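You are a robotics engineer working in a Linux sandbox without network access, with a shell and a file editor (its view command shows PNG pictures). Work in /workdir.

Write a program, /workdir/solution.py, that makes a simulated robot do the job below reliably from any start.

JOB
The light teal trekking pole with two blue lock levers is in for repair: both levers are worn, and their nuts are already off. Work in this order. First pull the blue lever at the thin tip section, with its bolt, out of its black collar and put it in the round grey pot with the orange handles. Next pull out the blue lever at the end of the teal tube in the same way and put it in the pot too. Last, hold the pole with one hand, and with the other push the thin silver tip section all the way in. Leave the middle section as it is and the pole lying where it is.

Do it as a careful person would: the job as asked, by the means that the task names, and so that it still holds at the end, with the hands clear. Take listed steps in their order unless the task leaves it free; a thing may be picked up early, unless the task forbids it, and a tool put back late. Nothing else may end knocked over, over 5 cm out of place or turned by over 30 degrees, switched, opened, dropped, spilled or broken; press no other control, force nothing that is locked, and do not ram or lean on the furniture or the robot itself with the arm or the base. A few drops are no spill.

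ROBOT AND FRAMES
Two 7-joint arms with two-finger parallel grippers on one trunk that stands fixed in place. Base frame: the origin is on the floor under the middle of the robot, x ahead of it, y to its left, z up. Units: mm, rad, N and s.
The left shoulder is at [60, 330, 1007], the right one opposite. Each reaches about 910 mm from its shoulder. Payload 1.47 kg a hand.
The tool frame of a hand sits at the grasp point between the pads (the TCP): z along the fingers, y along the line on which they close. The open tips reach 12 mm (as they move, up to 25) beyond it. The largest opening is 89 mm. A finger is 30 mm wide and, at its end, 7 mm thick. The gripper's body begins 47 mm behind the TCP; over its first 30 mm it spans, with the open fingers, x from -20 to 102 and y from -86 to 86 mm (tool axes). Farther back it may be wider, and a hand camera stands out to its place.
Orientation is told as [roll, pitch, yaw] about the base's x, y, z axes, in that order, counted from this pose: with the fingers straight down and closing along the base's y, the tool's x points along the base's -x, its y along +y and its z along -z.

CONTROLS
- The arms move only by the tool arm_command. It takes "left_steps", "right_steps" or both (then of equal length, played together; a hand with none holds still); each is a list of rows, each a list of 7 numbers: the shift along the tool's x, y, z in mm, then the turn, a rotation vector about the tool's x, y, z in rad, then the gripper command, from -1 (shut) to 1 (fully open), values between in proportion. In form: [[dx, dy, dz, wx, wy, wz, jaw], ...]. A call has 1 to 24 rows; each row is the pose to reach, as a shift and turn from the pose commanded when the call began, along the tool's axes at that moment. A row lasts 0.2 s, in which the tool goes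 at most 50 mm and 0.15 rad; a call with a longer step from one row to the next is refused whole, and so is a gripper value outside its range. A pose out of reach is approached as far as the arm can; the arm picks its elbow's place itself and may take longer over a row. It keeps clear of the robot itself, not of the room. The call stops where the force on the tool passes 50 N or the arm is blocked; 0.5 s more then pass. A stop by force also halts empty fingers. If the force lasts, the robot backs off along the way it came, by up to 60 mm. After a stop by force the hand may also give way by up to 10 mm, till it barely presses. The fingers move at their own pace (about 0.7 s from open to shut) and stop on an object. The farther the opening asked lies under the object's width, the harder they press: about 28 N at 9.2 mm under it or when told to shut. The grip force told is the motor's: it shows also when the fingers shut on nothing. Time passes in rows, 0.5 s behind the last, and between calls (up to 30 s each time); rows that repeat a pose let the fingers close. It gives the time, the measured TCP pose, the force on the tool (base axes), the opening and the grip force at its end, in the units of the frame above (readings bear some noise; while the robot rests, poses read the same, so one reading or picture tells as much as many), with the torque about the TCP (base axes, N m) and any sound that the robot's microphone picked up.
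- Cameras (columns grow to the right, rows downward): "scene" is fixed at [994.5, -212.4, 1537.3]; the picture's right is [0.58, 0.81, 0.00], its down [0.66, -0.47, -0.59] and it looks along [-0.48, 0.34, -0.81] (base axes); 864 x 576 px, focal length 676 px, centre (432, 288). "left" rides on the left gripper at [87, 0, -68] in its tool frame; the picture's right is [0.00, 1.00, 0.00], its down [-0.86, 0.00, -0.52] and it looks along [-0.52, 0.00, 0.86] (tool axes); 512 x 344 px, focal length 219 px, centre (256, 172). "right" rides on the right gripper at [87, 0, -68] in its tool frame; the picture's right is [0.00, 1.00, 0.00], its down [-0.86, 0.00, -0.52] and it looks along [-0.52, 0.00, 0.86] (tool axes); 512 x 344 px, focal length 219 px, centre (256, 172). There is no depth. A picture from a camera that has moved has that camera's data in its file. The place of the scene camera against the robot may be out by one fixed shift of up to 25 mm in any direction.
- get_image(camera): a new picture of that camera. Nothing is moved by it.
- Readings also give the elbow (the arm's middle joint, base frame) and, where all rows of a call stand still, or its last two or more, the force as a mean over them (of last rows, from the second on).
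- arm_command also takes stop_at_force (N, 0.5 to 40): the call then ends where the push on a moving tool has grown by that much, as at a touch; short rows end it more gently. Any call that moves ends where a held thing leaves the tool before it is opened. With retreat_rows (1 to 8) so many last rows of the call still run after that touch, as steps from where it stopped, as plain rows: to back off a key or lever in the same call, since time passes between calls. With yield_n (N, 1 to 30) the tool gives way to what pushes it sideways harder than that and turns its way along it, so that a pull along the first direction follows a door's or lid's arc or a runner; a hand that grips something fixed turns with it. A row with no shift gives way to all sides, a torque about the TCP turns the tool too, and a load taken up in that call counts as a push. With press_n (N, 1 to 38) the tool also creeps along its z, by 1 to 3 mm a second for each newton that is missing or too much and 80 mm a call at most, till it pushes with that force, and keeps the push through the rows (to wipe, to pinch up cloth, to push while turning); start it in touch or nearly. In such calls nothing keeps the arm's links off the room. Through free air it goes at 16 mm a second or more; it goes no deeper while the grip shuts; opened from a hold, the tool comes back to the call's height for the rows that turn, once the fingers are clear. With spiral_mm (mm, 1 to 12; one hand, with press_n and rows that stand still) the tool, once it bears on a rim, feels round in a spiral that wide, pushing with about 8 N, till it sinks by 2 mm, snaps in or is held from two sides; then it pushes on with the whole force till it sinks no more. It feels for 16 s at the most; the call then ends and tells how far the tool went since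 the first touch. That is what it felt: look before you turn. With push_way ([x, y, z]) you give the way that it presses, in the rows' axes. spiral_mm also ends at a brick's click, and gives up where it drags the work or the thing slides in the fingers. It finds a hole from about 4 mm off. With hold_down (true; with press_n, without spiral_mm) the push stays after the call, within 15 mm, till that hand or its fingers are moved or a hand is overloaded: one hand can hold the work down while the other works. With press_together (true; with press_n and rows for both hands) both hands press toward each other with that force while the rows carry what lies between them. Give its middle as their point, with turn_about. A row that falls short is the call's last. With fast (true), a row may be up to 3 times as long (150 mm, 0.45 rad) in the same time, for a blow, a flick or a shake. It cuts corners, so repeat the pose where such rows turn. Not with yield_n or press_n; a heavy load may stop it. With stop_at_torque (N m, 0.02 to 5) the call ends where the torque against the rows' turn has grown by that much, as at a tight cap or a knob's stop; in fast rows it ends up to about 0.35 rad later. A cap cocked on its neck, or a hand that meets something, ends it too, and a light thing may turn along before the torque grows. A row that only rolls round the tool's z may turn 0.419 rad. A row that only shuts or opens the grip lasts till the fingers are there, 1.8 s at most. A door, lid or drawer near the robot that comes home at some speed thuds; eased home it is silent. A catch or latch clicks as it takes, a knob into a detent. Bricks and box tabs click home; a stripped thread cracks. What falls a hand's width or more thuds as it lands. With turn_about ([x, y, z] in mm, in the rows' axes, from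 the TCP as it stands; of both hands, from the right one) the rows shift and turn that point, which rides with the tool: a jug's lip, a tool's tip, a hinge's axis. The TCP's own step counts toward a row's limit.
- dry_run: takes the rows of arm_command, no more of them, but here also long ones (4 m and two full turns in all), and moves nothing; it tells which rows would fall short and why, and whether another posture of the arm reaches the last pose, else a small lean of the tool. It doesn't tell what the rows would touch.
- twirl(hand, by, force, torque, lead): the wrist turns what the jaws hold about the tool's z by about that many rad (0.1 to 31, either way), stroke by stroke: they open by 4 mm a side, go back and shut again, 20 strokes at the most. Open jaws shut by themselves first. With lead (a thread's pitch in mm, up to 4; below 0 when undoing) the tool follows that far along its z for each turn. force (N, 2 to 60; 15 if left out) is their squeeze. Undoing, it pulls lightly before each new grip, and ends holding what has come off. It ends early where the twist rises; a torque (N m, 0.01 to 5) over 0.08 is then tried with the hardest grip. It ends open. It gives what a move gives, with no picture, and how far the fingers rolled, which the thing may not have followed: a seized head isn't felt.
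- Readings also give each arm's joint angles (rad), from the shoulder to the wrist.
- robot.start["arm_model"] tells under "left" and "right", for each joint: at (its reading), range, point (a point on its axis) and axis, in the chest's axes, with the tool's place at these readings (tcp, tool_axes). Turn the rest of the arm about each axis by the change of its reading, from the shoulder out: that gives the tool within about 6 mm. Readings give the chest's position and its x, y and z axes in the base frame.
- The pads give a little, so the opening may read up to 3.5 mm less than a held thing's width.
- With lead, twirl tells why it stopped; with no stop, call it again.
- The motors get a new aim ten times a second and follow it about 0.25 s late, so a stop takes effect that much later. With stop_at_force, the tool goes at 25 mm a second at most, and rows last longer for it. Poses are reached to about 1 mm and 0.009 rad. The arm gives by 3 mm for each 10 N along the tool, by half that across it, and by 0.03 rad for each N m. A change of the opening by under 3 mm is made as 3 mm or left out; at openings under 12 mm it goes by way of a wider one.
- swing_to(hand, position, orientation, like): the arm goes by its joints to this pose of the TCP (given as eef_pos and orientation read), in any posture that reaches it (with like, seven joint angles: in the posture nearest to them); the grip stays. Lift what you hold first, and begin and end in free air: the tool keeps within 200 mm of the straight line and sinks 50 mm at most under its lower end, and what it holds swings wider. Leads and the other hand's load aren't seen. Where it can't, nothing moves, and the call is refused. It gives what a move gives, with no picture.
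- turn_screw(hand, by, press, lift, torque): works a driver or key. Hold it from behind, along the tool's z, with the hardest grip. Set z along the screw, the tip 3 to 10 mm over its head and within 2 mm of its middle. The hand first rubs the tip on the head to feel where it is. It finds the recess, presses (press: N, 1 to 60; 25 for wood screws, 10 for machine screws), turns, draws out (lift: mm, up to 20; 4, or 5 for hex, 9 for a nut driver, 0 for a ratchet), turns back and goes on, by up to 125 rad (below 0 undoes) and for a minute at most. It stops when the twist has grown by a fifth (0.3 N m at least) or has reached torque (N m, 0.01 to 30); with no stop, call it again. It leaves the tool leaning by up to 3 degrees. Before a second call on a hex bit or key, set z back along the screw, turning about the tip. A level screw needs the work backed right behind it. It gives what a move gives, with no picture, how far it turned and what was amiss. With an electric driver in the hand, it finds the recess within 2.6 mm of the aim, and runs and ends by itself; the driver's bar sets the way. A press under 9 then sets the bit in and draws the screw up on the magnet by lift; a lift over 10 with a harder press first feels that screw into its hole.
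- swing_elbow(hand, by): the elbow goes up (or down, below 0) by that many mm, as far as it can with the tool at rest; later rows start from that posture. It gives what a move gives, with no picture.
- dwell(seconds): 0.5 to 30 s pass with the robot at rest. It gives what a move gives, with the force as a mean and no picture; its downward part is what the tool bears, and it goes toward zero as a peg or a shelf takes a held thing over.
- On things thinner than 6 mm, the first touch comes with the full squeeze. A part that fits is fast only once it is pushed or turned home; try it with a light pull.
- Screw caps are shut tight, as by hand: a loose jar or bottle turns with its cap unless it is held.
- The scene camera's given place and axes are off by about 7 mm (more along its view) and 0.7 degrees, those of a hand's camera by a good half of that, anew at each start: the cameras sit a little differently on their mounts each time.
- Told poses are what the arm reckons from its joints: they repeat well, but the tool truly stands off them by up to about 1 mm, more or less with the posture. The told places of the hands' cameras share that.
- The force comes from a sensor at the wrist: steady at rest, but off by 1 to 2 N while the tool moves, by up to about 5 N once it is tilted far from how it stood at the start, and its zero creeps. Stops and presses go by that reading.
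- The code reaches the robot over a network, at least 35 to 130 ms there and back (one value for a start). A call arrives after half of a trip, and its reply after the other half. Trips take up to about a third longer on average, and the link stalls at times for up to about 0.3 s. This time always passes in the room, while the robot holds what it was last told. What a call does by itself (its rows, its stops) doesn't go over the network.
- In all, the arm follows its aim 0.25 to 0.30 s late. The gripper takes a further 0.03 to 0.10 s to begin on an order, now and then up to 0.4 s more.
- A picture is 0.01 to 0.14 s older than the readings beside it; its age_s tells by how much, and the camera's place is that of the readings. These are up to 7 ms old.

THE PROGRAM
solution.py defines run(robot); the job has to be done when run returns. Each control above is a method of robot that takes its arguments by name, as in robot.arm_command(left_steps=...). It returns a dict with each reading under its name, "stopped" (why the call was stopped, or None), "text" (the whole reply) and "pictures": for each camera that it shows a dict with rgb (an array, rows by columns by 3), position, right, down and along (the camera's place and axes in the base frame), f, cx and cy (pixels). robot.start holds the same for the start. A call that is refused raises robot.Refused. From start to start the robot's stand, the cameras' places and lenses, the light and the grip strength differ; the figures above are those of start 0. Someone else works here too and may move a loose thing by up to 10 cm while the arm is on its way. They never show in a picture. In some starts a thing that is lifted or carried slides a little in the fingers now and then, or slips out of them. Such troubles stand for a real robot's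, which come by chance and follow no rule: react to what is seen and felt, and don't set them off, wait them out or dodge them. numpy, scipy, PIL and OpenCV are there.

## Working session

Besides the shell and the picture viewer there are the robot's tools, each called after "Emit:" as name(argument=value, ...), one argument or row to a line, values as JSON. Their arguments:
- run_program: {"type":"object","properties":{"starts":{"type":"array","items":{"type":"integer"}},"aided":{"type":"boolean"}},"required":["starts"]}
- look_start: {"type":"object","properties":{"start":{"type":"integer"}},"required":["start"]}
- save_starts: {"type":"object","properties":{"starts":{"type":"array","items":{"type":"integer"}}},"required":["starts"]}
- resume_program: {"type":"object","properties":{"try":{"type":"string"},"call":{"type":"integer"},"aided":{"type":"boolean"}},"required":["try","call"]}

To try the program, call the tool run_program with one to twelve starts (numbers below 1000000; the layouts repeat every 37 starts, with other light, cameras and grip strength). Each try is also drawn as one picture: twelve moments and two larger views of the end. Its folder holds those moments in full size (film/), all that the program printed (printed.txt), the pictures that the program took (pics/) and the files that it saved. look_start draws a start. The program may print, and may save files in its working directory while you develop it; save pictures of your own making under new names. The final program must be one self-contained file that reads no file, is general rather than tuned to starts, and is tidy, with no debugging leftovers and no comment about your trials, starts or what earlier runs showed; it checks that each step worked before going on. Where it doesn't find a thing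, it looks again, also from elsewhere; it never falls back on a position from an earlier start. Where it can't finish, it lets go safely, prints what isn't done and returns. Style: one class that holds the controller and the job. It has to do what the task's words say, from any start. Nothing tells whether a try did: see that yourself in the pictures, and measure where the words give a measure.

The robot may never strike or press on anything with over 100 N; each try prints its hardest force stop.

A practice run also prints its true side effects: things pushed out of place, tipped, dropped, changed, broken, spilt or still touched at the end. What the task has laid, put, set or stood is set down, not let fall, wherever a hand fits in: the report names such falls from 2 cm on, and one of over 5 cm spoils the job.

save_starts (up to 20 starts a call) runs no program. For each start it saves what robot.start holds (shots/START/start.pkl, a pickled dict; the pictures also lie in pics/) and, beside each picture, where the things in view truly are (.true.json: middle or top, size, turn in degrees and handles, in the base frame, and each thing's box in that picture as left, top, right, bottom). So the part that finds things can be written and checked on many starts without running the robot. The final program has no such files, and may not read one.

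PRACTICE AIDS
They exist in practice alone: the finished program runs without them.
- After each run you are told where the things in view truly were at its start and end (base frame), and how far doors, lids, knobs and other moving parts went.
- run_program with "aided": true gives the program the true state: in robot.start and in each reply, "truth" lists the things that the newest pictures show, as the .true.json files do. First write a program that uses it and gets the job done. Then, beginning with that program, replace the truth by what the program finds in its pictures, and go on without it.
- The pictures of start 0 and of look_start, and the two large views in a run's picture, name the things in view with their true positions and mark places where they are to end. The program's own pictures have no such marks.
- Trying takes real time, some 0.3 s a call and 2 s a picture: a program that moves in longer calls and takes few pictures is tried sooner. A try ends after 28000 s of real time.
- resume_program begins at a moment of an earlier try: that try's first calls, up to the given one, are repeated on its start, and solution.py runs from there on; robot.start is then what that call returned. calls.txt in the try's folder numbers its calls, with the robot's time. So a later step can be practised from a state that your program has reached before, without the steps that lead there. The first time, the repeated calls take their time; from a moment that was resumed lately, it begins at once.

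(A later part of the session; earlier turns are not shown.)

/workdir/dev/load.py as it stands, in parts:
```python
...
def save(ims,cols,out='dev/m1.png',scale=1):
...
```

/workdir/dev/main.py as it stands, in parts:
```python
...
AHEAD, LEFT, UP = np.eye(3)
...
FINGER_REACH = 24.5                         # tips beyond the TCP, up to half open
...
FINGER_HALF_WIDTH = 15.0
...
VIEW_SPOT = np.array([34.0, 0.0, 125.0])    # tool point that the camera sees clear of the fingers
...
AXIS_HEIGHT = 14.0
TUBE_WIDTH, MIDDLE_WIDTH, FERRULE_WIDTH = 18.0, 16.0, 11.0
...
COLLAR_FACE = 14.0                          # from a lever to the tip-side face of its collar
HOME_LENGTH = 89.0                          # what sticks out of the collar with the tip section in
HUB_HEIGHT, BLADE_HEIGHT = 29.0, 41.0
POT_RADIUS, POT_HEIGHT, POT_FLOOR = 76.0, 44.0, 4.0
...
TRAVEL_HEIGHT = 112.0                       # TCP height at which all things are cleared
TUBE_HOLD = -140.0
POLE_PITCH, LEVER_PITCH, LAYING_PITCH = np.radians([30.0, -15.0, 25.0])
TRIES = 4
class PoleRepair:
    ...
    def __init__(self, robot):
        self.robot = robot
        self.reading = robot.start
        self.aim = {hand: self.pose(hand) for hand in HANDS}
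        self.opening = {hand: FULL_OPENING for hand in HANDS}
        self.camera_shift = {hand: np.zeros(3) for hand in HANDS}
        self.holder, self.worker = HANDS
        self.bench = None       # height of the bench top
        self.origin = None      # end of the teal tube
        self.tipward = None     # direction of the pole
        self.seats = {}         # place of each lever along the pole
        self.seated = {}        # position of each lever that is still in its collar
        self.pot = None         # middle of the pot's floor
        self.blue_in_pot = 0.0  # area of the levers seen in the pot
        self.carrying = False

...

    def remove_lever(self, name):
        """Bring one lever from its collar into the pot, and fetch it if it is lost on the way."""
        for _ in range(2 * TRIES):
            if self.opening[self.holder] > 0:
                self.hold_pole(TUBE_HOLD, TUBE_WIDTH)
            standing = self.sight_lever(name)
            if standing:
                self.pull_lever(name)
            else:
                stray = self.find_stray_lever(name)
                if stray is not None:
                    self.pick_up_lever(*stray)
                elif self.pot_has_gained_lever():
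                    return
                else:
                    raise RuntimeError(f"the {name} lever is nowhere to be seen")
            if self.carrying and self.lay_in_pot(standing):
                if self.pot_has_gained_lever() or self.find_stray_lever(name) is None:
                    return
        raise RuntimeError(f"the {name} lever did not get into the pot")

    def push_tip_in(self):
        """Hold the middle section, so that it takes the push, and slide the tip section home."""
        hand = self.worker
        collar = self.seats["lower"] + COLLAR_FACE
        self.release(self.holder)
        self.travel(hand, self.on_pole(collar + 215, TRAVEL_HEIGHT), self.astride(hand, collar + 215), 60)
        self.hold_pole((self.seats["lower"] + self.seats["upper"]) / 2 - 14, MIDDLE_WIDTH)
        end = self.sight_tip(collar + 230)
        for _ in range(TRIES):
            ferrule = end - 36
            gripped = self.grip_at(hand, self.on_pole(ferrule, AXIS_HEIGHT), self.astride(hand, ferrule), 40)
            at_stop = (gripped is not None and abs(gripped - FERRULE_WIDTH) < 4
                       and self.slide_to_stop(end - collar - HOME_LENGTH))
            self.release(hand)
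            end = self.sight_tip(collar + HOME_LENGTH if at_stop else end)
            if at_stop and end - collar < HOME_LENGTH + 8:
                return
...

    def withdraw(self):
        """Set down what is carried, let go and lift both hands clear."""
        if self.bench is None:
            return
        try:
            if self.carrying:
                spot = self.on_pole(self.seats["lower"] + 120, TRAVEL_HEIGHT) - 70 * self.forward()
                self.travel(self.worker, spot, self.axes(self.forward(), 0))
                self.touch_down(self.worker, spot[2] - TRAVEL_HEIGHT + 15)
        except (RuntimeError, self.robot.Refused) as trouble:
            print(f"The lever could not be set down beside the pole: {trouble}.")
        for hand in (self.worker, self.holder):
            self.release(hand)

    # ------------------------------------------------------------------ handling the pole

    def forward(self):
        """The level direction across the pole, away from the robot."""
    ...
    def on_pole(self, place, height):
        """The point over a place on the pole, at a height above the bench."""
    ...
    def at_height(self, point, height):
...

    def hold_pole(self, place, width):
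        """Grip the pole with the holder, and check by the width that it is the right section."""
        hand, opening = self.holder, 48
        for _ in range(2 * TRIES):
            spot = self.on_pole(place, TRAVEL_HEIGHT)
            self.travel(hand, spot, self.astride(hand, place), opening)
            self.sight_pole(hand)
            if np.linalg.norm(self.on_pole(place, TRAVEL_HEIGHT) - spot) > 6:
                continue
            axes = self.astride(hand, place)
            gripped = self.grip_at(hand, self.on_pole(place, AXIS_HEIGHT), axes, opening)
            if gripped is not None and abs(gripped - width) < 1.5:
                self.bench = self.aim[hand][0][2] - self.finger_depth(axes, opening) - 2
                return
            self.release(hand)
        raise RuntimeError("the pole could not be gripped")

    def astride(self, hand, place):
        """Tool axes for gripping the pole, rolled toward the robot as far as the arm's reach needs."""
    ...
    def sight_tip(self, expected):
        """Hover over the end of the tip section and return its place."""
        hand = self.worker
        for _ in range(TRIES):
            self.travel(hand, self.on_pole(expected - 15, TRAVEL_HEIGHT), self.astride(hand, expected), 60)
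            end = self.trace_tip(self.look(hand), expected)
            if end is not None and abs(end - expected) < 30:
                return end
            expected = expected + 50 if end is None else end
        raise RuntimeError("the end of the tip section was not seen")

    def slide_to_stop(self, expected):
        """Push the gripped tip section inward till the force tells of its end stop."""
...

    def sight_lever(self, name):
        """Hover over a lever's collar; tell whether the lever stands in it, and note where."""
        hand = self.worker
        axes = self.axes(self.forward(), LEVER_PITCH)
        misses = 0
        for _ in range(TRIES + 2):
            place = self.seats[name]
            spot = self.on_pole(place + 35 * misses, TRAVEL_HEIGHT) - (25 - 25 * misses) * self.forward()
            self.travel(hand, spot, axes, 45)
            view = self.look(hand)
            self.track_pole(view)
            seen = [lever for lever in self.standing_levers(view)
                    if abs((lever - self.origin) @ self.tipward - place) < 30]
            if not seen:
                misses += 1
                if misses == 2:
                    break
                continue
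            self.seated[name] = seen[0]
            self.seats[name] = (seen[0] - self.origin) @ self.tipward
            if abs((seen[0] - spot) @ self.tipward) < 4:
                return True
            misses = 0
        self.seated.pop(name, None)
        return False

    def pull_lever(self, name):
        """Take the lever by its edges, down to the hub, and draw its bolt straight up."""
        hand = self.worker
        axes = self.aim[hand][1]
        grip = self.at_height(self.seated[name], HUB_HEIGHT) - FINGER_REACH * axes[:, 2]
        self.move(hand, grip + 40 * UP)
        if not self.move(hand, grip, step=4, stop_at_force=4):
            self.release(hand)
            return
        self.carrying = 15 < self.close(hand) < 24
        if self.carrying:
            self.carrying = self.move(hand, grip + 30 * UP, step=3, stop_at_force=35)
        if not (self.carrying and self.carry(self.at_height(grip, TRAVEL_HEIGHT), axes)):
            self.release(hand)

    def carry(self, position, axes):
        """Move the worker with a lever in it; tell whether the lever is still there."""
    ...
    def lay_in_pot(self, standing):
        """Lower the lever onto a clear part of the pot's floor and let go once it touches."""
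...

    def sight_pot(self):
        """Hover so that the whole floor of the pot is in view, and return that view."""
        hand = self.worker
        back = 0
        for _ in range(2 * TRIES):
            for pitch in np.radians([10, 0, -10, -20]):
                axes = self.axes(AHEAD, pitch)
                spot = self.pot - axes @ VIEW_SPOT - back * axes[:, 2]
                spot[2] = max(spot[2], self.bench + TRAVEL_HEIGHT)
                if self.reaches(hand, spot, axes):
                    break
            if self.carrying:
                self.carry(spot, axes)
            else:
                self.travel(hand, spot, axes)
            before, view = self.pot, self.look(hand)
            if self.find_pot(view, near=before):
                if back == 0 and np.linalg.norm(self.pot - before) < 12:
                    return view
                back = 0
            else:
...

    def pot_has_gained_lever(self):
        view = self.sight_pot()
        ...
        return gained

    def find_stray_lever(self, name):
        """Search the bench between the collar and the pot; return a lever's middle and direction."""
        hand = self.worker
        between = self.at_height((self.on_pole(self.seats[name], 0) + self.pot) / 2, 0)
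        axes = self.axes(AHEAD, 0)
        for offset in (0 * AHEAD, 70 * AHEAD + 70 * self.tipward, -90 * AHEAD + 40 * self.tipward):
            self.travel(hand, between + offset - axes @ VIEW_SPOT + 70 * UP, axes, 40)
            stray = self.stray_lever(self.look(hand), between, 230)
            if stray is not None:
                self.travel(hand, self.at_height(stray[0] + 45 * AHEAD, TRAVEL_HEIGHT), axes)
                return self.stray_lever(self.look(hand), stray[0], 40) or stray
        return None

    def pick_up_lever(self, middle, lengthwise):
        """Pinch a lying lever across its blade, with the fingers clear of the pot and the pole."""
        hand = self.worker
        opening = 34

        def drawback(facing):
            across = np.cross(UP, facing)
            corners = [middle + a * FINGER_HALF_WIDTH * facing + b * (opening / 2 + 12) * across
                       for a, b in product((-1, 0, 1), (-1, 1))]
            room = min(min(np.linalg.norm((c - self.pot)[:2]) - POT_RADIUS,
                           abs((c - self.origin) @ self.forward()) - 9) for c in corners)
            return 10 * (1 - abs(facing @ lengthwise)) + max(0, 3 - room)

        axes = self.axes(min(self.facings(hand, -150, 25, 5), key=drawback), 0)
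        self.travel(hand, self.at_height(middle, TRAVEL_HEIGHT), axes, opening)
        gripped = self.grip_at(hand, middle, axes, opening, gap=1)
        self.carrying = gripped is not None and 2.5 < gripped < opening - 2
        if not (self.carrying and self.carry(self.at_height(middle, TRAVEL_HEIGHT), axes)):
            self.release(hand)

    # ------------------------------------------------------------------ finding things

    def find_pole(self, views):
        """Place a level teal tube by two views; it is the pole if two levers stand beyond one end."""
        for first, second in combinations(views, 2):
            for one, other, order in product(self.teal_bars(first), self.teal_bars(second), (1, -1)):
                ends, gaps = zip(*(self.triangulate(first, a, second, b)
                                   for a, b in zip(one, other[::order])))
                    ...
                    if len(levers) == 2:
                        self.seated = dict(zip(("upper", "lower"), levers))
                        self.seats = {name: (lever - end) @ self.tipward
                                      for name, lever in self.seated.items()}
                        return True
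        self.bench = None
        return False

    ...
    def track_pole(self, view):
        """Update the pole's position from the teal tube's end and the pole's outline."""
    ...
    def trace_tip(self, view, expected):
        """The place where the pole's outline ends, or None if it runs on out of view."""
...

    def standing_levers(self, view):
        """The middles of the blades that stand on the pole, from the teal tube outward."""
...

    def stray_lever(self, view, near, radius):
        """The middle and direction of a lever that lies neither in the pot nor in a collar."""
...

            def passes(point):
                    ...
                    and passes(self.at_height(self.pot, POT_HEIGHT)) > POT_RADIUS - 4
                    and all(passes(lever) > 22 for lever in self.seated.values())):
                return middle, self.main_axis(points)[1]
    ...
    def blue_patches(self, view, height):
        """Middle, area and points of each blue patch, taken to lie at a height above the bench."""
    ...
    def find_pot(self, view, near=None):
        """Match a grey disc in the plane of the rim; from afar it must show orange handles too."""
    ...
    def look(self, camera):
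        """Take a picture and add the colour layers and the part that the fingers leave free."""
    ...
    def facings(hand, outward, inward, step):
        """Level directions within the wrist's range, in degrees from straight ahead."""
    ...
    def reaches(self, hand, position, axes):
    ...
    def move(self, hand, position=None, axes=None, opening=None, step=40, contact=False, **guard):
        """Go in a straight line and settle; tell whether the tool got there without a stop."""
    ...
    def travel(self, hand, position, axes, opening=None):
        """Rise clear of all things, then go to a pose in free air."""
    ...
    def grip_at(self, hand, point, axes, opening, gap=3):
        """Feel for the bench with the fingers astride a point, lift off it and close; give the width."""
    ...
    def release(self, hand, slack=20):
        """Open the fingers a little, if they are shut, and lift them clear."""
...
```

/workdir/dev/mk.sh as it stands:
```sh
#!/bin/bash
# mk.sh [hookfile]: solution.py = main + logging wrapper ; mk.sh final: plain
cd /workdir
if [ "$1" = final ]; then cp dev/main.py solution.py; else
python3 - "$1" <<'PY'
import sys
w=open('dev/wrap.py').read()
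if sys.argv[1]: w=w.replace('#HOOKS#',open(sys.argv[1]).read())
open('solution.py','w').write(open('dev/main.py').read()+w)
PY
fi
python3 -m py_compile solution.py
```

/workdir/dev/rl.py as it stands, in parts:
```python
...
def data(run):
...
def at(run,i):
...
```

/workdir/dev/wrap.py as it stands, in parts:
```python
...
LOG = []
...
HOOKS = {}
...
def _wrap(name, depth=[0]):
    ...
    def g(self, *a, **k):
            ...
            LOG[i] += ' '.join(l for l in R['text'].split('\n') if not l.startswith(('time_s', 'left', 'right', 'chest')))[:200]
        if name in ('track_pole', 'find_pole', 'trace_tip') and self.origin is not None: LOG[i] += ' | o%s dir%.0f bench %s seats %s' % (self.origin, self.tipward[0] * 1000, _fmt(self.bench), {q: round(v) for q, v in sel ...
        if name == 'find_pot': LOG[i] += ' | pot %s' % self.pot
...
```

Emit:
run_program(
  starts=[43,44,45,46],
)

```text
start 43: the program ran to its end; ended at 153 s after 88 calls; force stops 0; side effects: none; picture: runs/010_start43/film.png
truly, at the start (base frame, mm): pole twelve middle section middle [670.0, 15.0, 722.0], slid to 80.0 (shut 0.0, open 340.0); camping pot middle [525.0, -69.0, 730.0], turned -90.0 degrees; number twelve trekking pole middle [667.0, 197.0, 729.0], turned -90.0 degrees; pole twelve lower section middle [670.0, -160.0, 721.0], slid to 150.0 (shut 0.0, open 330.0); outer pot handle middle [478.0, -3.0, 732.0], turned to 0.0 degrees (shut 0.0, open 115.0); inner pot handle middle [468.0, -21.0, 732.0], turned to 0.0 degrees (shut 0.0, open 115.0); white spare lever handle middle [511.0, -108.0, 722.0], turned to 110.0 degrees (shut 0.0, open 110.0); white spare lever middle [515.0, -95.0, 722.0], turned -79.0 degrees; pole twelve lower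 thumb nut middle [495.0, -90.0, 714.0], turned -90.0 degrees; cam pad middle [522.0, -28.0, 714.0], turned -48.0 degrees; pole twelve upper thumb nut middle [485.0, -65.0, 714.0], turned -90.0 degrees; bare lock bolt middle [547.0, -62.0, 732.0], turned -90.0 degrees; spare thumb nut middle [498.0, -51.0, 714.0], turned -68.0 degrees; lock collar middle [559.0, -56.0, 725.0], turned -90.0 degrees; pole twelve worn lower lever handle middle [649.0, -164.0, 741.0], turned to 110.0 degrees (shut 0.0, open 110.0); pole twelve worn upper lever handle middle [649.0, -43.0, 742.0], turned to 110.0 degrees (shut 0.0, open 110.0)
truly, at the end (base frame, mm): pole twelve middle section middle [670.0, 15.0, 722.0], slid to 80.0 (shut 0.0, open 340.0); worn lower lock lever middle [553.0, -97.0, 716.0], turned -75.0 degrees; camping pot middle [525.0, -69.0, 730.0], turned -90.0 degrees; number twelve trekking pole middle [667.0, 198.0, 729.0], turned -90.0 degrees; worn upper lock lever middle [540.0, -94.0, 718.0], turned -99.0 degrees; pole twelve lower section middle [670.0, -10.0, 722.0], slid to 0.0 (shut 0.0, open 330.0); pole twelve worn lower lever handle middle [565.0, -94.0, 721.0], turned to 110.0 degrees (shut 0.0, open 110.0); lock collar middle [559.0, -56.0, 725.0], turned -90.0 degrees; bare lock bolt middle [546.0, -62.0, 732.0], turned -90.0 degrees; pole twelve worn upper lever handle middle [551.0, -94.0, 724.0], turned to 110.0 degrees (shut 0.0, open 110.0); wrist strap middle [787.0, -255.0, 715.0]; wrist strap middle [793.0, -29.0, 715.0]; wrist strap middle [814.0, -112.0, 716.0]; white spare lever middle [515.0, -95.0, 722.0], turned -79.0 degrees; white spare lever handle middle [511.0, -108.0, 722.0], turned to 110.0 degrees (shut 0.0, open 110.0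); cam pad middle [522.0, -28.0, 714.0], turned -48.0 degrees
truly, parts that move: pole twelve middle section slides from 0 (shut) to 340 (open) mm: 80 at the start, 80 to 80 on the way, 80 at the end; pole twelve lower section slides from 0 (shut) to 330 (open) mm: 150 at the start, -0 to 150 on the way, 0 at the end; outer pot handle turns from 0 (shut) to 115 (open) degrees: 0 at the start, 0 to 0 on the way, 0 at the end; inner pot handle turns from 0 (shut) to 115 (open) degrees: 0 at the start, 0 to 0 on the way, 0 at the end; white spare lever handle turns from 0 (shut) to 110 (open) degrees: 110 at the start, 110 to 110 on the way, 110 at the end; pole twelve worn lower lever handle turns from 0 (shut) to 110 (open) degrees: 110 at the start, 110 to 110 on the way, 110 at the end; pole twelve worn upper lever handle turns from 0 (shut) to 110 (open) degrees: 110 at the start, 109.9 to 110 on the way, 110 at the end; spares drawer slides from 0 (shut) to 300 (open) mm: 0 at the start, 0 to 0 on the way, 0 at the end
Done: both levers are in the pot and the tip section is in.

start 44: the program ran to its end; ended at 156 s after 89 calls; force stops 0; side effects: none; picture: runs/010_start44/film.png
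truly, at the start (base frame, mm): pole twelve middle section middle [720.0, 65.0, 722.0], slid to 80.0 (shut 0.0, open 340.0); camping pot middle [575.0, -19.0, 730.0], turned -90.0 degrees; number twelve trekking pole middle [717.0, 247.0, 729.0], turned -90.0 degrees; pole twelve lower section middle [720.0, -110.0, 721.0], slid to 150.0 (shut 0.0, open 330.0); white spare lever handle middle [561.0, -58.0, 722.0], turned to 110.0 degrees (shut 0.0, open 110.0); outer pot handle middle [528.0, 47.0, 732.0], turned to 0.0 degrees (shut 0.0, open 115.0); pole twelve lower thumb nut middle [545.0, -40.0, 714.0], turned -90.0 degrees; inner pot handle middle [518.0, 29.0, 732.0], turned to 0.0 degrees (shut 0.0, open 115.0); pole twelve upper thumb nut middle [535.0, -15.0, 714.0], turned -90.0 degrees; bare lock bolt middle [597.0, -12.0, 732.0], turned -90.0 degrees; spare thumb nut middle [548.0, -1.0, 714.0], turned -68.0 degrees; lock collar middle [609.0, -6.0, 725.0], turned -90.0 degrees; cam pad middle [572.0, 22.0, 714.0], turned -48.0 degrees; pole twelve worn lower lever handle middle [699.0, -114.0, 741.0], turned to 110.0 degrees (shut 0.0, open 110.0); pole twelve worn upper lever handle middle [699.0, 7.0, 742.0], turned to 110.0 degrees (shut 0.0, open 110.0)
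truly, at the end (base frame, mm): pole twelve middle section middle [720.0, 66.0, 722.0], slid to 80.0 (shut 0.0, open 340.0); camping pot middle [575.0, -19.0, 730.0], turned -90.0 degrees; number twelve trekking pole middle [718.0, 248.0, 729.0], turned -90.0 degrees; worn upper lock lever middle [600.0, -42.0, 726.0], turned -92.0 degrees; pole twelve lower section middle [720.0, 41.0, 722.0], slid to 0.0 (shut 0.0, open 330.0); pole twelve worn upper lever handle middle [613.0, -43.0, 724.0], turned to 110.0 degrees (shut 0.0, open 110.0); lock collar middle [609.0, -5.0, 725.0], turned -90.0 degrees; pole twelve worn lower lever handle middle [614.0, -42.0, 717.0], turned to 110.0 degrees (shut 0.0, open 110.0); bare lock bolt middle [597.0, -11.0, 732.0], turned -90.0 degrees; wrist strap middle [837.0, -205.0, 715.0]; wrist strap middle [843.0, 21.0, 715.0]; wrist strap middle [864.0, -62.0, 716.0]; white spare lever middle [565.0, -45.0, 722.0], turned -79.0 degrees; white spare lever handle middle [561.0, -58.0, 722.0], turned to 110.0 degrees (shut 0.0, open 110.0); cam pad middle [572.0, 22.0, 714.0], turned -48.0 degrees; wrist strap middle [876.0, -136.0, 716.0]
truly, parts that move: pole twelve middle section slides from 0 (shut) to 340 (open) mm: 80 at the start, 79.5 to 80 on the way, 80 at the end; pole twelve lower section slides from 0 (shut) to 330 (open) mm: 150 at the start, -0 to 150 on the way, 0 at the end; white spare lever handle turns from 0 (shut) to 110 (open) degrees: 110 at the start, 110 to 110 on the way, 110 at the end; outer pot handle turns from 0 (shut) to 115 (open) degrees: 0 at the start, 0 to 0 on the way, 0 at the end; inner pot handle turns from 0 (shut) to 115 (open) degrees: 0 at the start, 0 to 0 on the way, 0 at the end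; pole twelve worn lower lever handle turns from 0 (shut) to 110 (open) degrees: 110 at the start, 110 to 110 on the way, 110 at the end; pole twelve worn upper lever handle turns from 0 (shut) to 110 (open) degrees: 110 at the start, 110 to 110 on the way, 110 at the end; tool drawer slides from 0 (shut) to 300 (open) mm: 0 at the start, 0 to 0 on the way, 0 at the end
Done: both levers are in the pot and the tip section is in.

start 45: the program ran to its end; ended at 164 s after 89 calls; force stops 0; side effects: none; picture: runs/010_start45/film.png
truly, at the start (base frame, mm): pole twelve middle section middle [620.0, 65.0, 722.0], slid to 80.0 (shut 0.0, open 340.0); camping pot middle [475.0, -19.0, 730.0], turned -90.0 degrees; number twelve trekking pole middle [617.0, 247.0, 729.0], turned -90.0 degrees; pole twelve lower section middle [620.0, -110.0, 721.0], slid to 150.0 (shut 0.0, open 330.0); pole twelve worn upper lever handle middle [599.0, 7.0, 742.0], turned to 110.0 degrees (shut 0.0, open 110.0); wrist strap middle [620.0, 465.0, 724.0]; outer pot handle middle [428.0, 47.0, 732.0], turned to 0.0 degrees (shut 0.0, open 115.0); white spare lever handle middle [461.0, -58.0, 722.0], turned to 110.0 degrees (shut 0.0, open 110.0); lock collar middle [509.0, -6.0, 725.0], turned -90.0 degrees; wrist strap middle [743.0, 21.0, 715.0]; bare lock bolt middle [497.0, -12.0, 732.0], turned -90.0 degrees; cam pad middle [472.0, 22.0, 714.0], turned -48.0 degrees; pole twelve worn lower lever handle middle [599.0, -114.0, 741.0], turned to 110.0 degrees (shut 0.0, open 110.0); pole twelve lower thumb nut middle [445.0, -40.0, 714.0], turned -90.0 degrees; inner pot handle middle [418.0, 29.0, 732.0], turned to 0.0 degrees (shut 0.0, open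 115.0); pole twelve upper thumb nut middle [435.0, -15.0, 714.0], turned -90.0 degrees
truly, at the end (base frame, mm): pole twelve middle section middle [616.0, 65.0, 722.0], slid to 79.8 (shut 0.0, open 340.0); worn lower lock lever middle [503.0, -35.0, 718.0], turned -85.0 degrees; camping pot middle [475.0, -19.0, 730.0], turned -90.0 degrees; number twelve trekking pole middle [614.0, 248.0, 729.0], turned -90.0 degrees; worn upper lock lever middle [493.0, -51.0, 718.0], turned -100.0 degrees; pole twelve lower section middle [616.0, 40.0, 722.0], slid to 0.0 (shut 0.0, open 330.0); pole twelve worn lower lever handle middle [517.0, -34.0, 717.0], turned to 110.0 degrees (shut 0.0, open 110.0); lock collar middle [509.0, -5.0, 725.0], turned -90.0 degrees; bare lock bolt middle [497.0, -11.0, 732.0], turned -90.0 degrees; pole twelve worn upper lever handle middle [506.0, -54.0, 717.0], turned to 110.0 degrees (shut 0.0, open 110.0); wrist strap middle [737.0, -205.0, 715.0]; wrist strap middle [743.0, 21.0, 715.0]; white spare lever middle [465.0, -45.0, 722.0], turned -79.0 degrees; wrist strap middle [764.0, -62.0, 716.0]; white spare lever handle middle [461.0, -58.0, 722.0], turned to 110.0 degrees (shut 0.0, open 110.0); cam pad middle [472.0, 22.0, 714.0], turned -48.0 degrees
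truly, parts that move: pole twelve middle section slides from 0 (shut) to 340 (open) mm: 80 at the start, 79.7 to 80 on the way, 79.8 at the end; pole twelve lower section slides from 0 (shut) to 330 (open) mm: 150 at the start, -0 to 150 on the way, 0 at the end; pole twelve worn upper lever handle turns from 0 (shut) to 110 (open) degrees: 110 at the start, 110 to 110 on the way, 110 at the end; outer pot handle turns from 0 (shut) to 115 (open) degrees: 0 at the start, 0 to 0 on the way, 0 at the end; white spare lever handle turns from 0 (shut) to 110 (open) degrees: 110 at the start, 110 to 110 on the way, 110 at the end; pole twelve worn lower lever handle turns from 0 (shut) to 110 (open) degrees: 110 at the start, 110 to 110 on the way, 110 at the end; inner pot handle turns from 0 (shut) to 115 (open) degrees: 0 at the start, 0 to 0 on the way, 0 at the end; spares drawer slides from 0 (shut) to 300 (open) mm: 0 at the start, 0 to 0 on the way, 0 at the end
Done: both levers are in the pot and the tip section is in.

start 46: the program ran to its end; ended at 165 s after 89 calls; force stops 0; side effects: none; picture: runs/010_start46/film.png
truly, at the start (base frame, mm): pole twelve middle section middle [670.0, 65.0, 722.0], slid to 80.0 (shut 0.0, open 340.0); camping pot middle [525.0, -19.0, 730.0], turned -90.0 degrees; number twelve trekking pole middle [667.0, 247.0, 729.0], turned -90.0 degrees; pole twelve lower section middle [670.0, -110.0, 721.0], slid to 150.0 (shut 0.0, open 330.0); pole twelve worn upper lever handle middle [649.0, 7.0, 742.0], turned to 110.0 degrees (shut 0.0, open 110.0); outer pot handle middle [478.0, 47.0, 732.0], turned to 0.0 degrees (shut 0.0, open 115.0); inner pot handle middle [468.0, 29.0, 732.0],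 turned to 0.0 degrees (shut 0.0, open 115.0); bare lock bolt middle [547.0, -12.0, 732.0], turned -90.0 degrees; cam pad middle [522.0, 22.0, 714.0], turned -48.0 degrees; lock collar middle [559.0, -6.0, 725.0], turned -90.0 degrees; spare thumb nut middle [498.0, -1.0, 714.0], turned -68.0 degrees; pole twelve upper thumb nut middle [485.0, -15.0, 714.0], turned -90.0 degrees; wrist strap middle [670.0, 465.0, 724.0]; white spare lever handle middle [511.0, -58.0, 722.0], turned to 110.0 degrees (shut 0.0, open 110.0); white spare lever middle [515.0, -45.0, 722.0], turned -79.0 degrees; pole twelve lower thumb nut middle [495.0, -40.0, 714.0], turned -90.0 degrees
truly, at the end (base frame, mm): pole twelve middle section middle [670.0, 65.0, 722.0], slid to 80.3 (shut 0.0, open 340.0); worn lower lock lever middle [555.0, -34.0, 718.0], turned -106.0 degrees; camping pot middle [525.0, -19.0, 730.0], turned -90.0 degrees; number twelve trekking pole middle [669.0, 248.0, 729.0], turned -90.0 degrees; worn upper lock lever middle [542.0, -50.0, 716.0], turned -76.0 degrees; pole twelve lower section middle [670.0, 40.0, 722.0], slid to 0.0 (shut 0.0, open 330.0); pole twelve worn lower lever handle middle [568.0, -38.0, 717.0], turned to 110.0 degrees (shut 0.0, open 110.0); lock collar middle [559.0, -5.0, 725.0], turned -89.0 degrees; bare lock bolt middle [547.0, -11.0, 732.0], turned -89.0 degrees; pole twelve worn upper lever handle middle [554.0, -47.0, 719.0], turned to 110.0 degrees (shut 0.0, open 110.0); wrist strap middle [787.0, -205.0, 715.0]; wrist strap middle [793.0, 21.0, 715.0]; wrist strap middle [814.0, -62.0, 716.0]; white spare lever middle [515.0, -45.0, 722.0], turned -79.0 degrees; white spare lever handle middle [511.0, -58.0, 722.0], turned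 to 110.0 degrees (shut 0.0, open 110.0); cam pad middle [522.0, 22.0, 714.0], turned -48.0 degrees
truly, parts that move: pole twelve middle section slides from 0 (shut) to 340 (open) mm: 80 at the start, 80 to 80.3 on the way, 80.3 at the end; pole twelve lower section slides from 0 (shut) to 330 (open) mm: 150 at the start, -0 to 150 on the way, 0 at the end; pole twelve worn upper lever handle turns from 0 (shut) to 110 (open) degrees: 110 at the start, 110 to 110 on the way, 110 at the end; outer pot handle turns from 0 (shut) to 115 (open) degrees: 0 at the start, 0 to 0 on the way, 0 at the end; inner pot handle turns from 0 (shut) to 115 (open) degrees: 0 at the start, 0 to 0 on the way, 0 at the end; white spare lever handle turns from 0 (shut) to 110 (open) degrees: 110 at the start, 110 to 110 on the way, 110 at the end; pole twelve worn lower lever handle turns from 0 (shut) to 110 (open) degrees: 110 at the start, 109.9 to 110 on the way, 110 at the end; spares drawer slides from 0 (shut) to 300 (open) mm: 0 at the start, 0 to 0 on the way, 0 at the end
Done: both levers are in the pot and the tip section is in.
```

```bash
cd /workdir && cat > dev/t4.py <<'EOF'
from rl import *
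ims=[]
for run in sorted(glob.glob('runs/010*'))+['runs/009_start42']:
    D=data(run); i=len(D)-1
    J,v=at(run,i); end=J.trace_tip(v,J.seats['lower']+14+89)
    places=np.arange(J.seats['lower']-60,J.seats['lower']+140)
    across=np.arange(-20,20.1,.5)
    cover,free=J.cover(v,J.on_pole(0,AXIS_HEIGHT),J.tipward,places,across)
    w=cover.sum(1)*.5
    print(run,round(end-J.seats['lower']),w[::5].round().astype(int))
    ims.append(v['rgb'])
    if len(ims)==1: ims.append(at(run,i-1)[1]['rgb'])
save(ims,3,scale=0.9)
EOF
python3 dev/t4.py; grep -h "area\|slide_to\|fall\|camera_error" runs/010*/log.txt | cut -c1-120 | sed 's/camera_error.*->/cam/' | tr '\n' ';'
```

```text
runs/010_start43 106 [32 31 29 16 15 15 15 15 18 20 22 32 33 33 33 23 14 14 15 15 14 12 12 12 12 11 11 11 10  9  9  8  6  4  0  0  0  0  0  0]
runs/010_start44 101 [32 31 17 15 15 15 15 17 20 23 29 33 33 34 28 14 14 15 16 15 12 12 11 12 11 11 11 10  9  9  8  6  4  0  0  0  0  0  0  0]
runs/010_start45 102 [32 31 17 15 15 15 15 19 20 22 29 33 33 33 25 14 14 15 15 15 12 12 12 12 11 11 11 10  9  8  8  6  4  0  0  0  0  0  0  0  0]
runs/010_start46 104 [32 31 26 15 15 15 15 16 19 21 24 32 33 33 27 16 14 14 15 15 12 12 12 11 11 11 11 10  9  9  8  7  5  0  0  0  0  0  0  0]
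runs/009_start42 96 [30 28 15 15 15 15 18 20 22 30 33 33 33 25 14 14 15 15 13 11 11 11 11 11 10 10  9  8  7  6  5  3  0  0  0  0  0  0  0  0]
  cam [ 1.2 -0.8  3.9];  cam [-0.9  0.8  5.8];  pot_has_gained_lever() -> True | area 706;  pot_has_gained_lever() -> True | area 1152;  slide_to_stop(154.0) -> True;  cam [ 3.6 -1.1 -5.3];  cam [1.  0.7 2.3];  pot_has_gained_lever() -> True | area 546;  pot_has_gained_lever() -> True | area 620;  slide_to_stop(148.0) -> True;  cam [-3.3  0.1  5.8];  cam [-2.7  1.2  7.6];  pot_has_gained_lever() -> True | area 643;  pot_has_gained_lever() -> True | area 1304;  slide_to_stop(149.0) -> True;  cam [-3.2  1.4  2.3];  cam [-0.2 -0.8  2.1];  pot_has_gained_lever() -> True | area 602;  pot_has_gained_lever() -> True | area 1019;  slide_to_stop(150.0) -> True;
```

View /workdir/dev/m1.png

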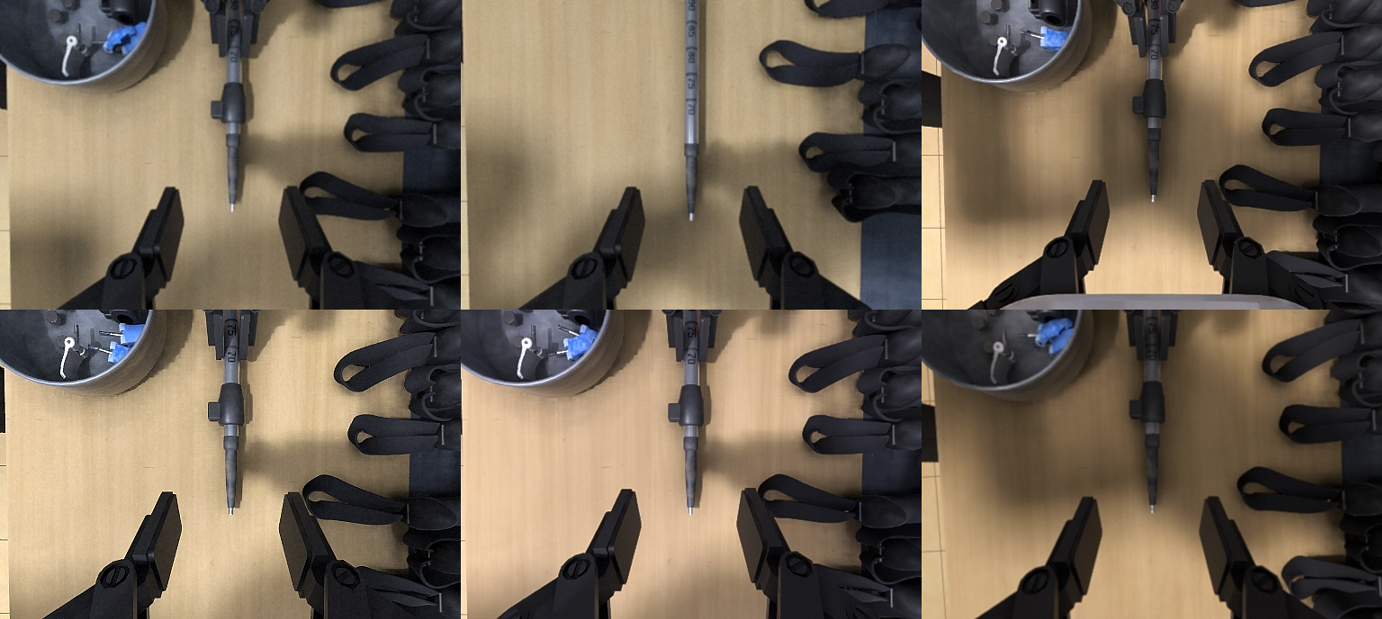

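```bash
cd /workdir && python3 - <<'EOF'
s=open('dev/main.py').read()
def rep(a,b):
    global s
    assert s.count(a)==1,(s.count(a),a)
    s=s.replace(a,b)
def sub(a,b,new):
    global s
    i=s.index(a); j=s.index(b,i+1); s=s[:i]+new+s[j:]
rep("HOME_LENGTH = 89.0 ","HOME_LENGTH = 90.0 ")
rep('''        self.seated = {}        # position of each lever that is still in its collar
''','''        self.seated = {}        # how far beside the axis each lever stands, while in its collar
''')
sub('    def remove_lever','    def withdraw','''    def remove_lever(self, name):
        """Bring one lever from its collar into the pot, and fetch it if it is lost on the way."""
        if self.opening[self.holder] > 0:
            self.hold_pole(TUBE_HOLD, TUBE_WIDTH)
        for _ in range(2 * TRIES):
            standing = name in self.seated and self.sight_lever(name)
            if standing:
                self.pull_lever(name)
            elif not self.fetch_stray_lever(name):
                if self.pot_has_gained_lever():
                    return
                raise RuntimeError(f"the {name} lever is nowhere to be seen")
            if self.carrying and self.lay_in_pot(standing):
                if self.pot_has_gained_lever() or self.find_stray_lever(name) is None:
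                    return
        raise RuntimeError(f"the {name} lever did not get into the pot")

    def push_tip_in(self):
        """Hold the middle section, so that it takes the push, and slide the tip section home."""
        hand = self.worker
        self.release(self.holder)
        end = self.collar() + 240
        self.travel(hand, self.on_pole(end - 15, TRAVEL_HEIGHT), self.astride(hand, end), 60)
        self.hold_pole((self.seats["lower"] + self.seats["upper"]) / 2 - 14, MIDDLE_WIDTH)
        end = self.sight_tip(end)
        for _ in range(TRIES):
            ferrule = end - 36
            gripped = self.grip_at(hand, self.on_pole(ferrule, AXIS_HEIGHT), self.astride(hand, ferrule), 40)
            at_stop = (gripped is not None and abs(gripped - FERRULE_WIDTH) < 4
                       and self.slide_to_stop(end - self.collar() - HOME_LENGTH))
            self.release(hand)
            end = self.sight_tip(self.collar() + HOME_LENGTH if at_stop else end)
            if at_stop and end - self.collar() < HOME_LENGTH + 6:
                return
        raise RuntimeError("the tip section does not go all the way in")

''')
rep('''        for hand in (self.worker, self.holder):
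            self.release(hand)
''','''        for hand in (self.worker, self.holder):
            self.release(hand)
        for hand, way in ((self.worker, self.tipward), (self.holder, -self.tipward)):
            self.move(hand, self.aim[hand][0] + 50 * way - 40 * self.forward() + 90 * UP)
''')
rep('''    def hold_pole(self, place, width):''','''    def collar(self):
        """The place where the tip section comes out of its collar."""
        return self.seats["lower"] + COLLAR_FACE

    def lever_position(self, name):
        return self.on_pole(self.seats[name], BLADE_HEIGHT) + self.seated[name] * self.forward()

    def hold_pole(self, place, width):''')
rep('''            end = self.trace_tip(self.look(hand), expected)
            if end is not None and abs(end - expected) < 30:
                return end
''','''            view = self.look(hand)
            end = self.trace_tip(view, expected)
            if end is not None and abs(end - expected) < 30:
                self.track_collar(view)
                return end
''')
sub('    def sight_lever','    def pull_lever','''    def sight_lever(self, name):
        """Tell whether a lever stands in its collar, and note where.

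        One that lies on the bench seems to shift between the view from high up and the close one.
        """
        for aside in (0, 40, -40):
            first = self.locate_lever(name, TRAVEL_HEIGHT + 120, aside)
            if first is None:
                continue
            self.seats[name], self.seated[name], seat = *first, self.seats[name]
            second = self.locate_lever(name, TRAVEL_HEIGHT)
            if second is not None and second[1] > first[1] - 9:
                self.seats[name], self.seated[name] = second
                return True
            self.seats[name] = seat
        del self.seated[name]
        return False

    def locate_lever(self, name, height, aside=0):
        """Hover over a lever's collar and give the place and offset of the lever seen there."""
        spot = self.on_pole(self.seats[name] + aside, height) - 25 * self.forward()
        self.travel(self.worker, spot, self.axes(self.forward(), LEVER_PITCH), 45)
        view = self.look(self.worker)
        self.track_pole(view)
        return next((lever for lever in self.standing_levers(view)
                     if abs(lever[0] - self.seats[name]) < 30), None)

''')
rep('''        axes = self.aim[hand][1]
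        grip = self.at_height(self.seated[name], HUB_HEIGHT) - FINGER_REACH * axes[:, 2]
        self.move(hand, grip + 40 * UP)
''','''        axes = self.axes(self.forward(), LEVER_PITCH)
        grip = self.at_height(self.lever_position(name), HUB_HEIGHT) - FINGER_REACH * axes[:, 2]
        self.move(hand, grip + 40 * UP, axes)
''')
rep('''        if self.carrying:
            self.carrying = self.move(hand, grip + 30 * UP, step=3, stop_at_force=35)
        if not (self.carrying and self.carry(self.at_height(grip, TRAVEL_HEIGHT), axes)):
            self.release(hand)
''','''        if self.carrying:
            self.carrying = self.move(hand, grip + 30 * UP, step=3, stop_at_force=35) and self.width(hand) > 2.5
        if self.carrying:
            del self.seated[name]
            self.carry(self.at_height(grip, TRAVEL_HEIGHT), axes)
        if not self.carrying:
            self.release(hand)
''')
sub('    def sight_pot','    def pot_has_gained_lever','''    def look_at(self, point, back=0):
        """Bring the worker's camera over a point, as upright as its reach allows, and look."""
        hand = self.worker
        for pitch in np.radians([10, 0, -10, -20, -30]):
            axes = self.axes(AHEAD, pitch)
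            spot = point - axes @ VIEW_SPOT - back * axes[:, 2]
            spot[2] = max(spot[2], self.bench + TRAVEL_HEIGHT)
            if self.reaches(hand, spot, axes):
                break
        if self.carrying:
            self.carry(spot, axes)
        else:
            self.travel(hand, spot, axes, 45)
        return self.look(hand)

    def sight_pot(self):
        """Hover so that the whole floor of the pot is in view, and return that view."""
        back = 0
        for _ in range(2 * TRIES):
            before, view = self.pot, self.look_at(self.pot, back)
            if self.find_pot(view, near=before):
                if back == 0 and np.linalg.norm(self.pot - before) < 12:
                    return view
                back = 0
            else:
                back = 0 if back and self.find_pot(self.look("scene")) else 130
        raise RuntimeError("the pot is out of sight")

''')
sub('    def find_stray_lever','    # ------------------------------------------------------------------ finding things','''    def find_stray_lever(self, name):
        """Search the bench round the collar and the pot; return a lever's middle and direction."""
        collar, pot = self.on_pole(self.seats[name], 0), self.at_height(self.pot, 0)
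        between = (collar + pot) / 2
        for point, back in ((between, 110), (collar + 60 * self.tipward, 60), (collar - 40 * self.tipward, 90),
                            (pot - 90 * AHEAD, 110), (pot + 150 * self.tipward, 130)):
            stray = self.stray_lever(self.look_at(point, back), between, 260)
            if stray is not None:
                return self.stray_lever(self.look_at(stray[0]), stray[0], 40) or stray
        return None

    def fetch_stray_lever(self, name):
        """Try to pinch up a lever that lies on the bench; tell whether one was seen."""
        stray = self.find_stray_lever(name)
        if stray is None:
            return False
        hand, opening = self.worker, 36
        middle, lengthwise = stray

        def drawback(option):
            facing, pitch = option
            across = np.cross(UP, facing)
            corners = [middle + a * FINGER_HALF_WIDTH * facing + b * (opening / 2 + 10) * across
                       for a, b in product((-1, 0, 1), (-1, 1))]
            room = min(min(np.linalg.norm((corner - self.pot)[:2]) - POT_RADIUS,
                           abs((corner - self.origin) @ self.forward()) - TUBE_WIDTH / 2) for corner in corners)
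            return (10 * (1 - abs(facing @ lengthwise)) + max(0, 3 - room) + 4 * abs(pitch)
                    + 100 * (not self.reaches(hand, middle + 30 * UP, self.axes(facing, pitch))))

        facing, pitch = min(product(self.facings(hand, -155, 25, 5), np.radians(np.arange(-30, 31, 10))),
                            key=drawback)
        axes = self.axes(facing, pitch)
        point = middle - axes @ (-8 * np.sign(pitch), 0, FINGER_REACH)
        self.travel(hand, self.at_height(point, TRAVEL_HEIGHT), axes, opening)
        gripped = self.grip_at(hand, point, axes, opening, gap=1)
        self.carrying = gripped is not None and 2.5 < gripped < opening - 2
        if not (self.carrying and self.carry(self.at_height(point, TRAVEL_HEIGHT), axes)):
            self.release(hand)
        return True

''')
rep('''                        self.seated = dict(zip(("upper", "lower"), levers))
                        self.seats = {name: (lever - end) @ self.tipward
                                      for name, lever in self.seated.items()}
''','''                        for name, lever in zip(("upper", "lower"), levers):
                            self.seats[name], self.seated[name] = lever
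''')
sub('    def standing_levers','    def stray_lever','''    def track_collar(self, view):
        """Update the place of the lower collar from where the pole's outline steps down."""
        places = self.collar() + np.arange(-45.0, 60)
        cover, free = self.cover(view, self.on_pole(0, AXIS_HEIGHT), self.tipward, places, np.arange(-20.0, 21))
        width = cover.sum(axis=1) * free.all(axis=1)
        for index in range(len(places) - 15, 8, -1):
            after = width[index + 1:index + 15]
            if width[index - 8:index + 1].min() > 19 and 8 < after.min() and after.max() <= 19:
                self.seats["lower"] = places[index] - COLLAR_FACE
                return

    def standing_levers(self, view):
        """Place and offset of each blade that stands on the pole, from the teal tube outward."""
        levers = []
        for middle, area, points in self.blue_patches(view, BLADE_HEIGHT):
            place = np.percentile((points - self.origin) @ self.tipward, [1, 99]).mean()
            aside = (middle - self.origin) @ self.forward()
            if 0 < place < 380 and abs(aside) < 45 and 100 < area < 2500:
                levers.append((place, aside))
        return sorted(levers)

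''')
rep("and all(passes(lever) > 22 for lever in self.seated.values())):","and all(passes(self.lever_position(name)) > 22 for name in self.seated)):")
open('dev/main.py','w').write(s)
w=open('dev/wrap.py').read()
w=w.replace("pick_up_lever","fetch_stray_lever locate_lever track_collar").replace("'trace_tip')","'trace_tip', 'track_collar')").replace(" standing_levers "," ")
open('dev/wrap.py','w').write(w)
EOF
cat > dev/h_drop.py <<'EOF'
# drops chosen by the robot's camera focal/noise-independent counter: scenario from the start's scene camera position
import os
def _scn(self, n): return int(abs(self.robot.start['pictures']['scene']['position'][0]) * 10) % n
def _drop(self):
    h = self.worker; j = 2 * (self.width(h) + 12) / 89 - 1
    self.robot.arm_command(**{h + '_steps': [[0, 0, 0, 0, 0, 0, j]] * 2})
    self.reading = self.robot.arm_command(**{h + '_steps': [[0, 0, 0, 0, 0, 0, -1]] * 3})
    LOG.append('** DROPPED at %s' % self.reading[h + '_eef_pos']); print(LOG[-1])
S = dict(n=0, done=set())
def _post_move(self, r, hand, *a, **k):
    if hand != self.worker or not self.carrying or S.get('busy'): return
    name = 'upper' if self.blue_in_pot > 0 else 'lower'
    if name in S['done']: return
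    mode = (_scn(self, 3) + (name == 'upper')) % 3
    if k.get('stop_at_force') == 35 and mode == 0: pass
    elif k.get('step') == 20 and mode == 1: pass
    elif k.get('step') == 20 and mode == 2:
        S['busy'] = 1; self.move(hand, self.aim[hand][0] + np.array([-32, 0, 0])); S['busy'] = 0
    else: return
    S['done'].add(name); _drop(self)
HOOKS['post_move'] = _post_move
EOF
dev/mk.sh dev/h_drop.py; python3 -m pyflakes dev/main.py 2>&1 | head
```

```text
python3.13: No module named pyflakes
```

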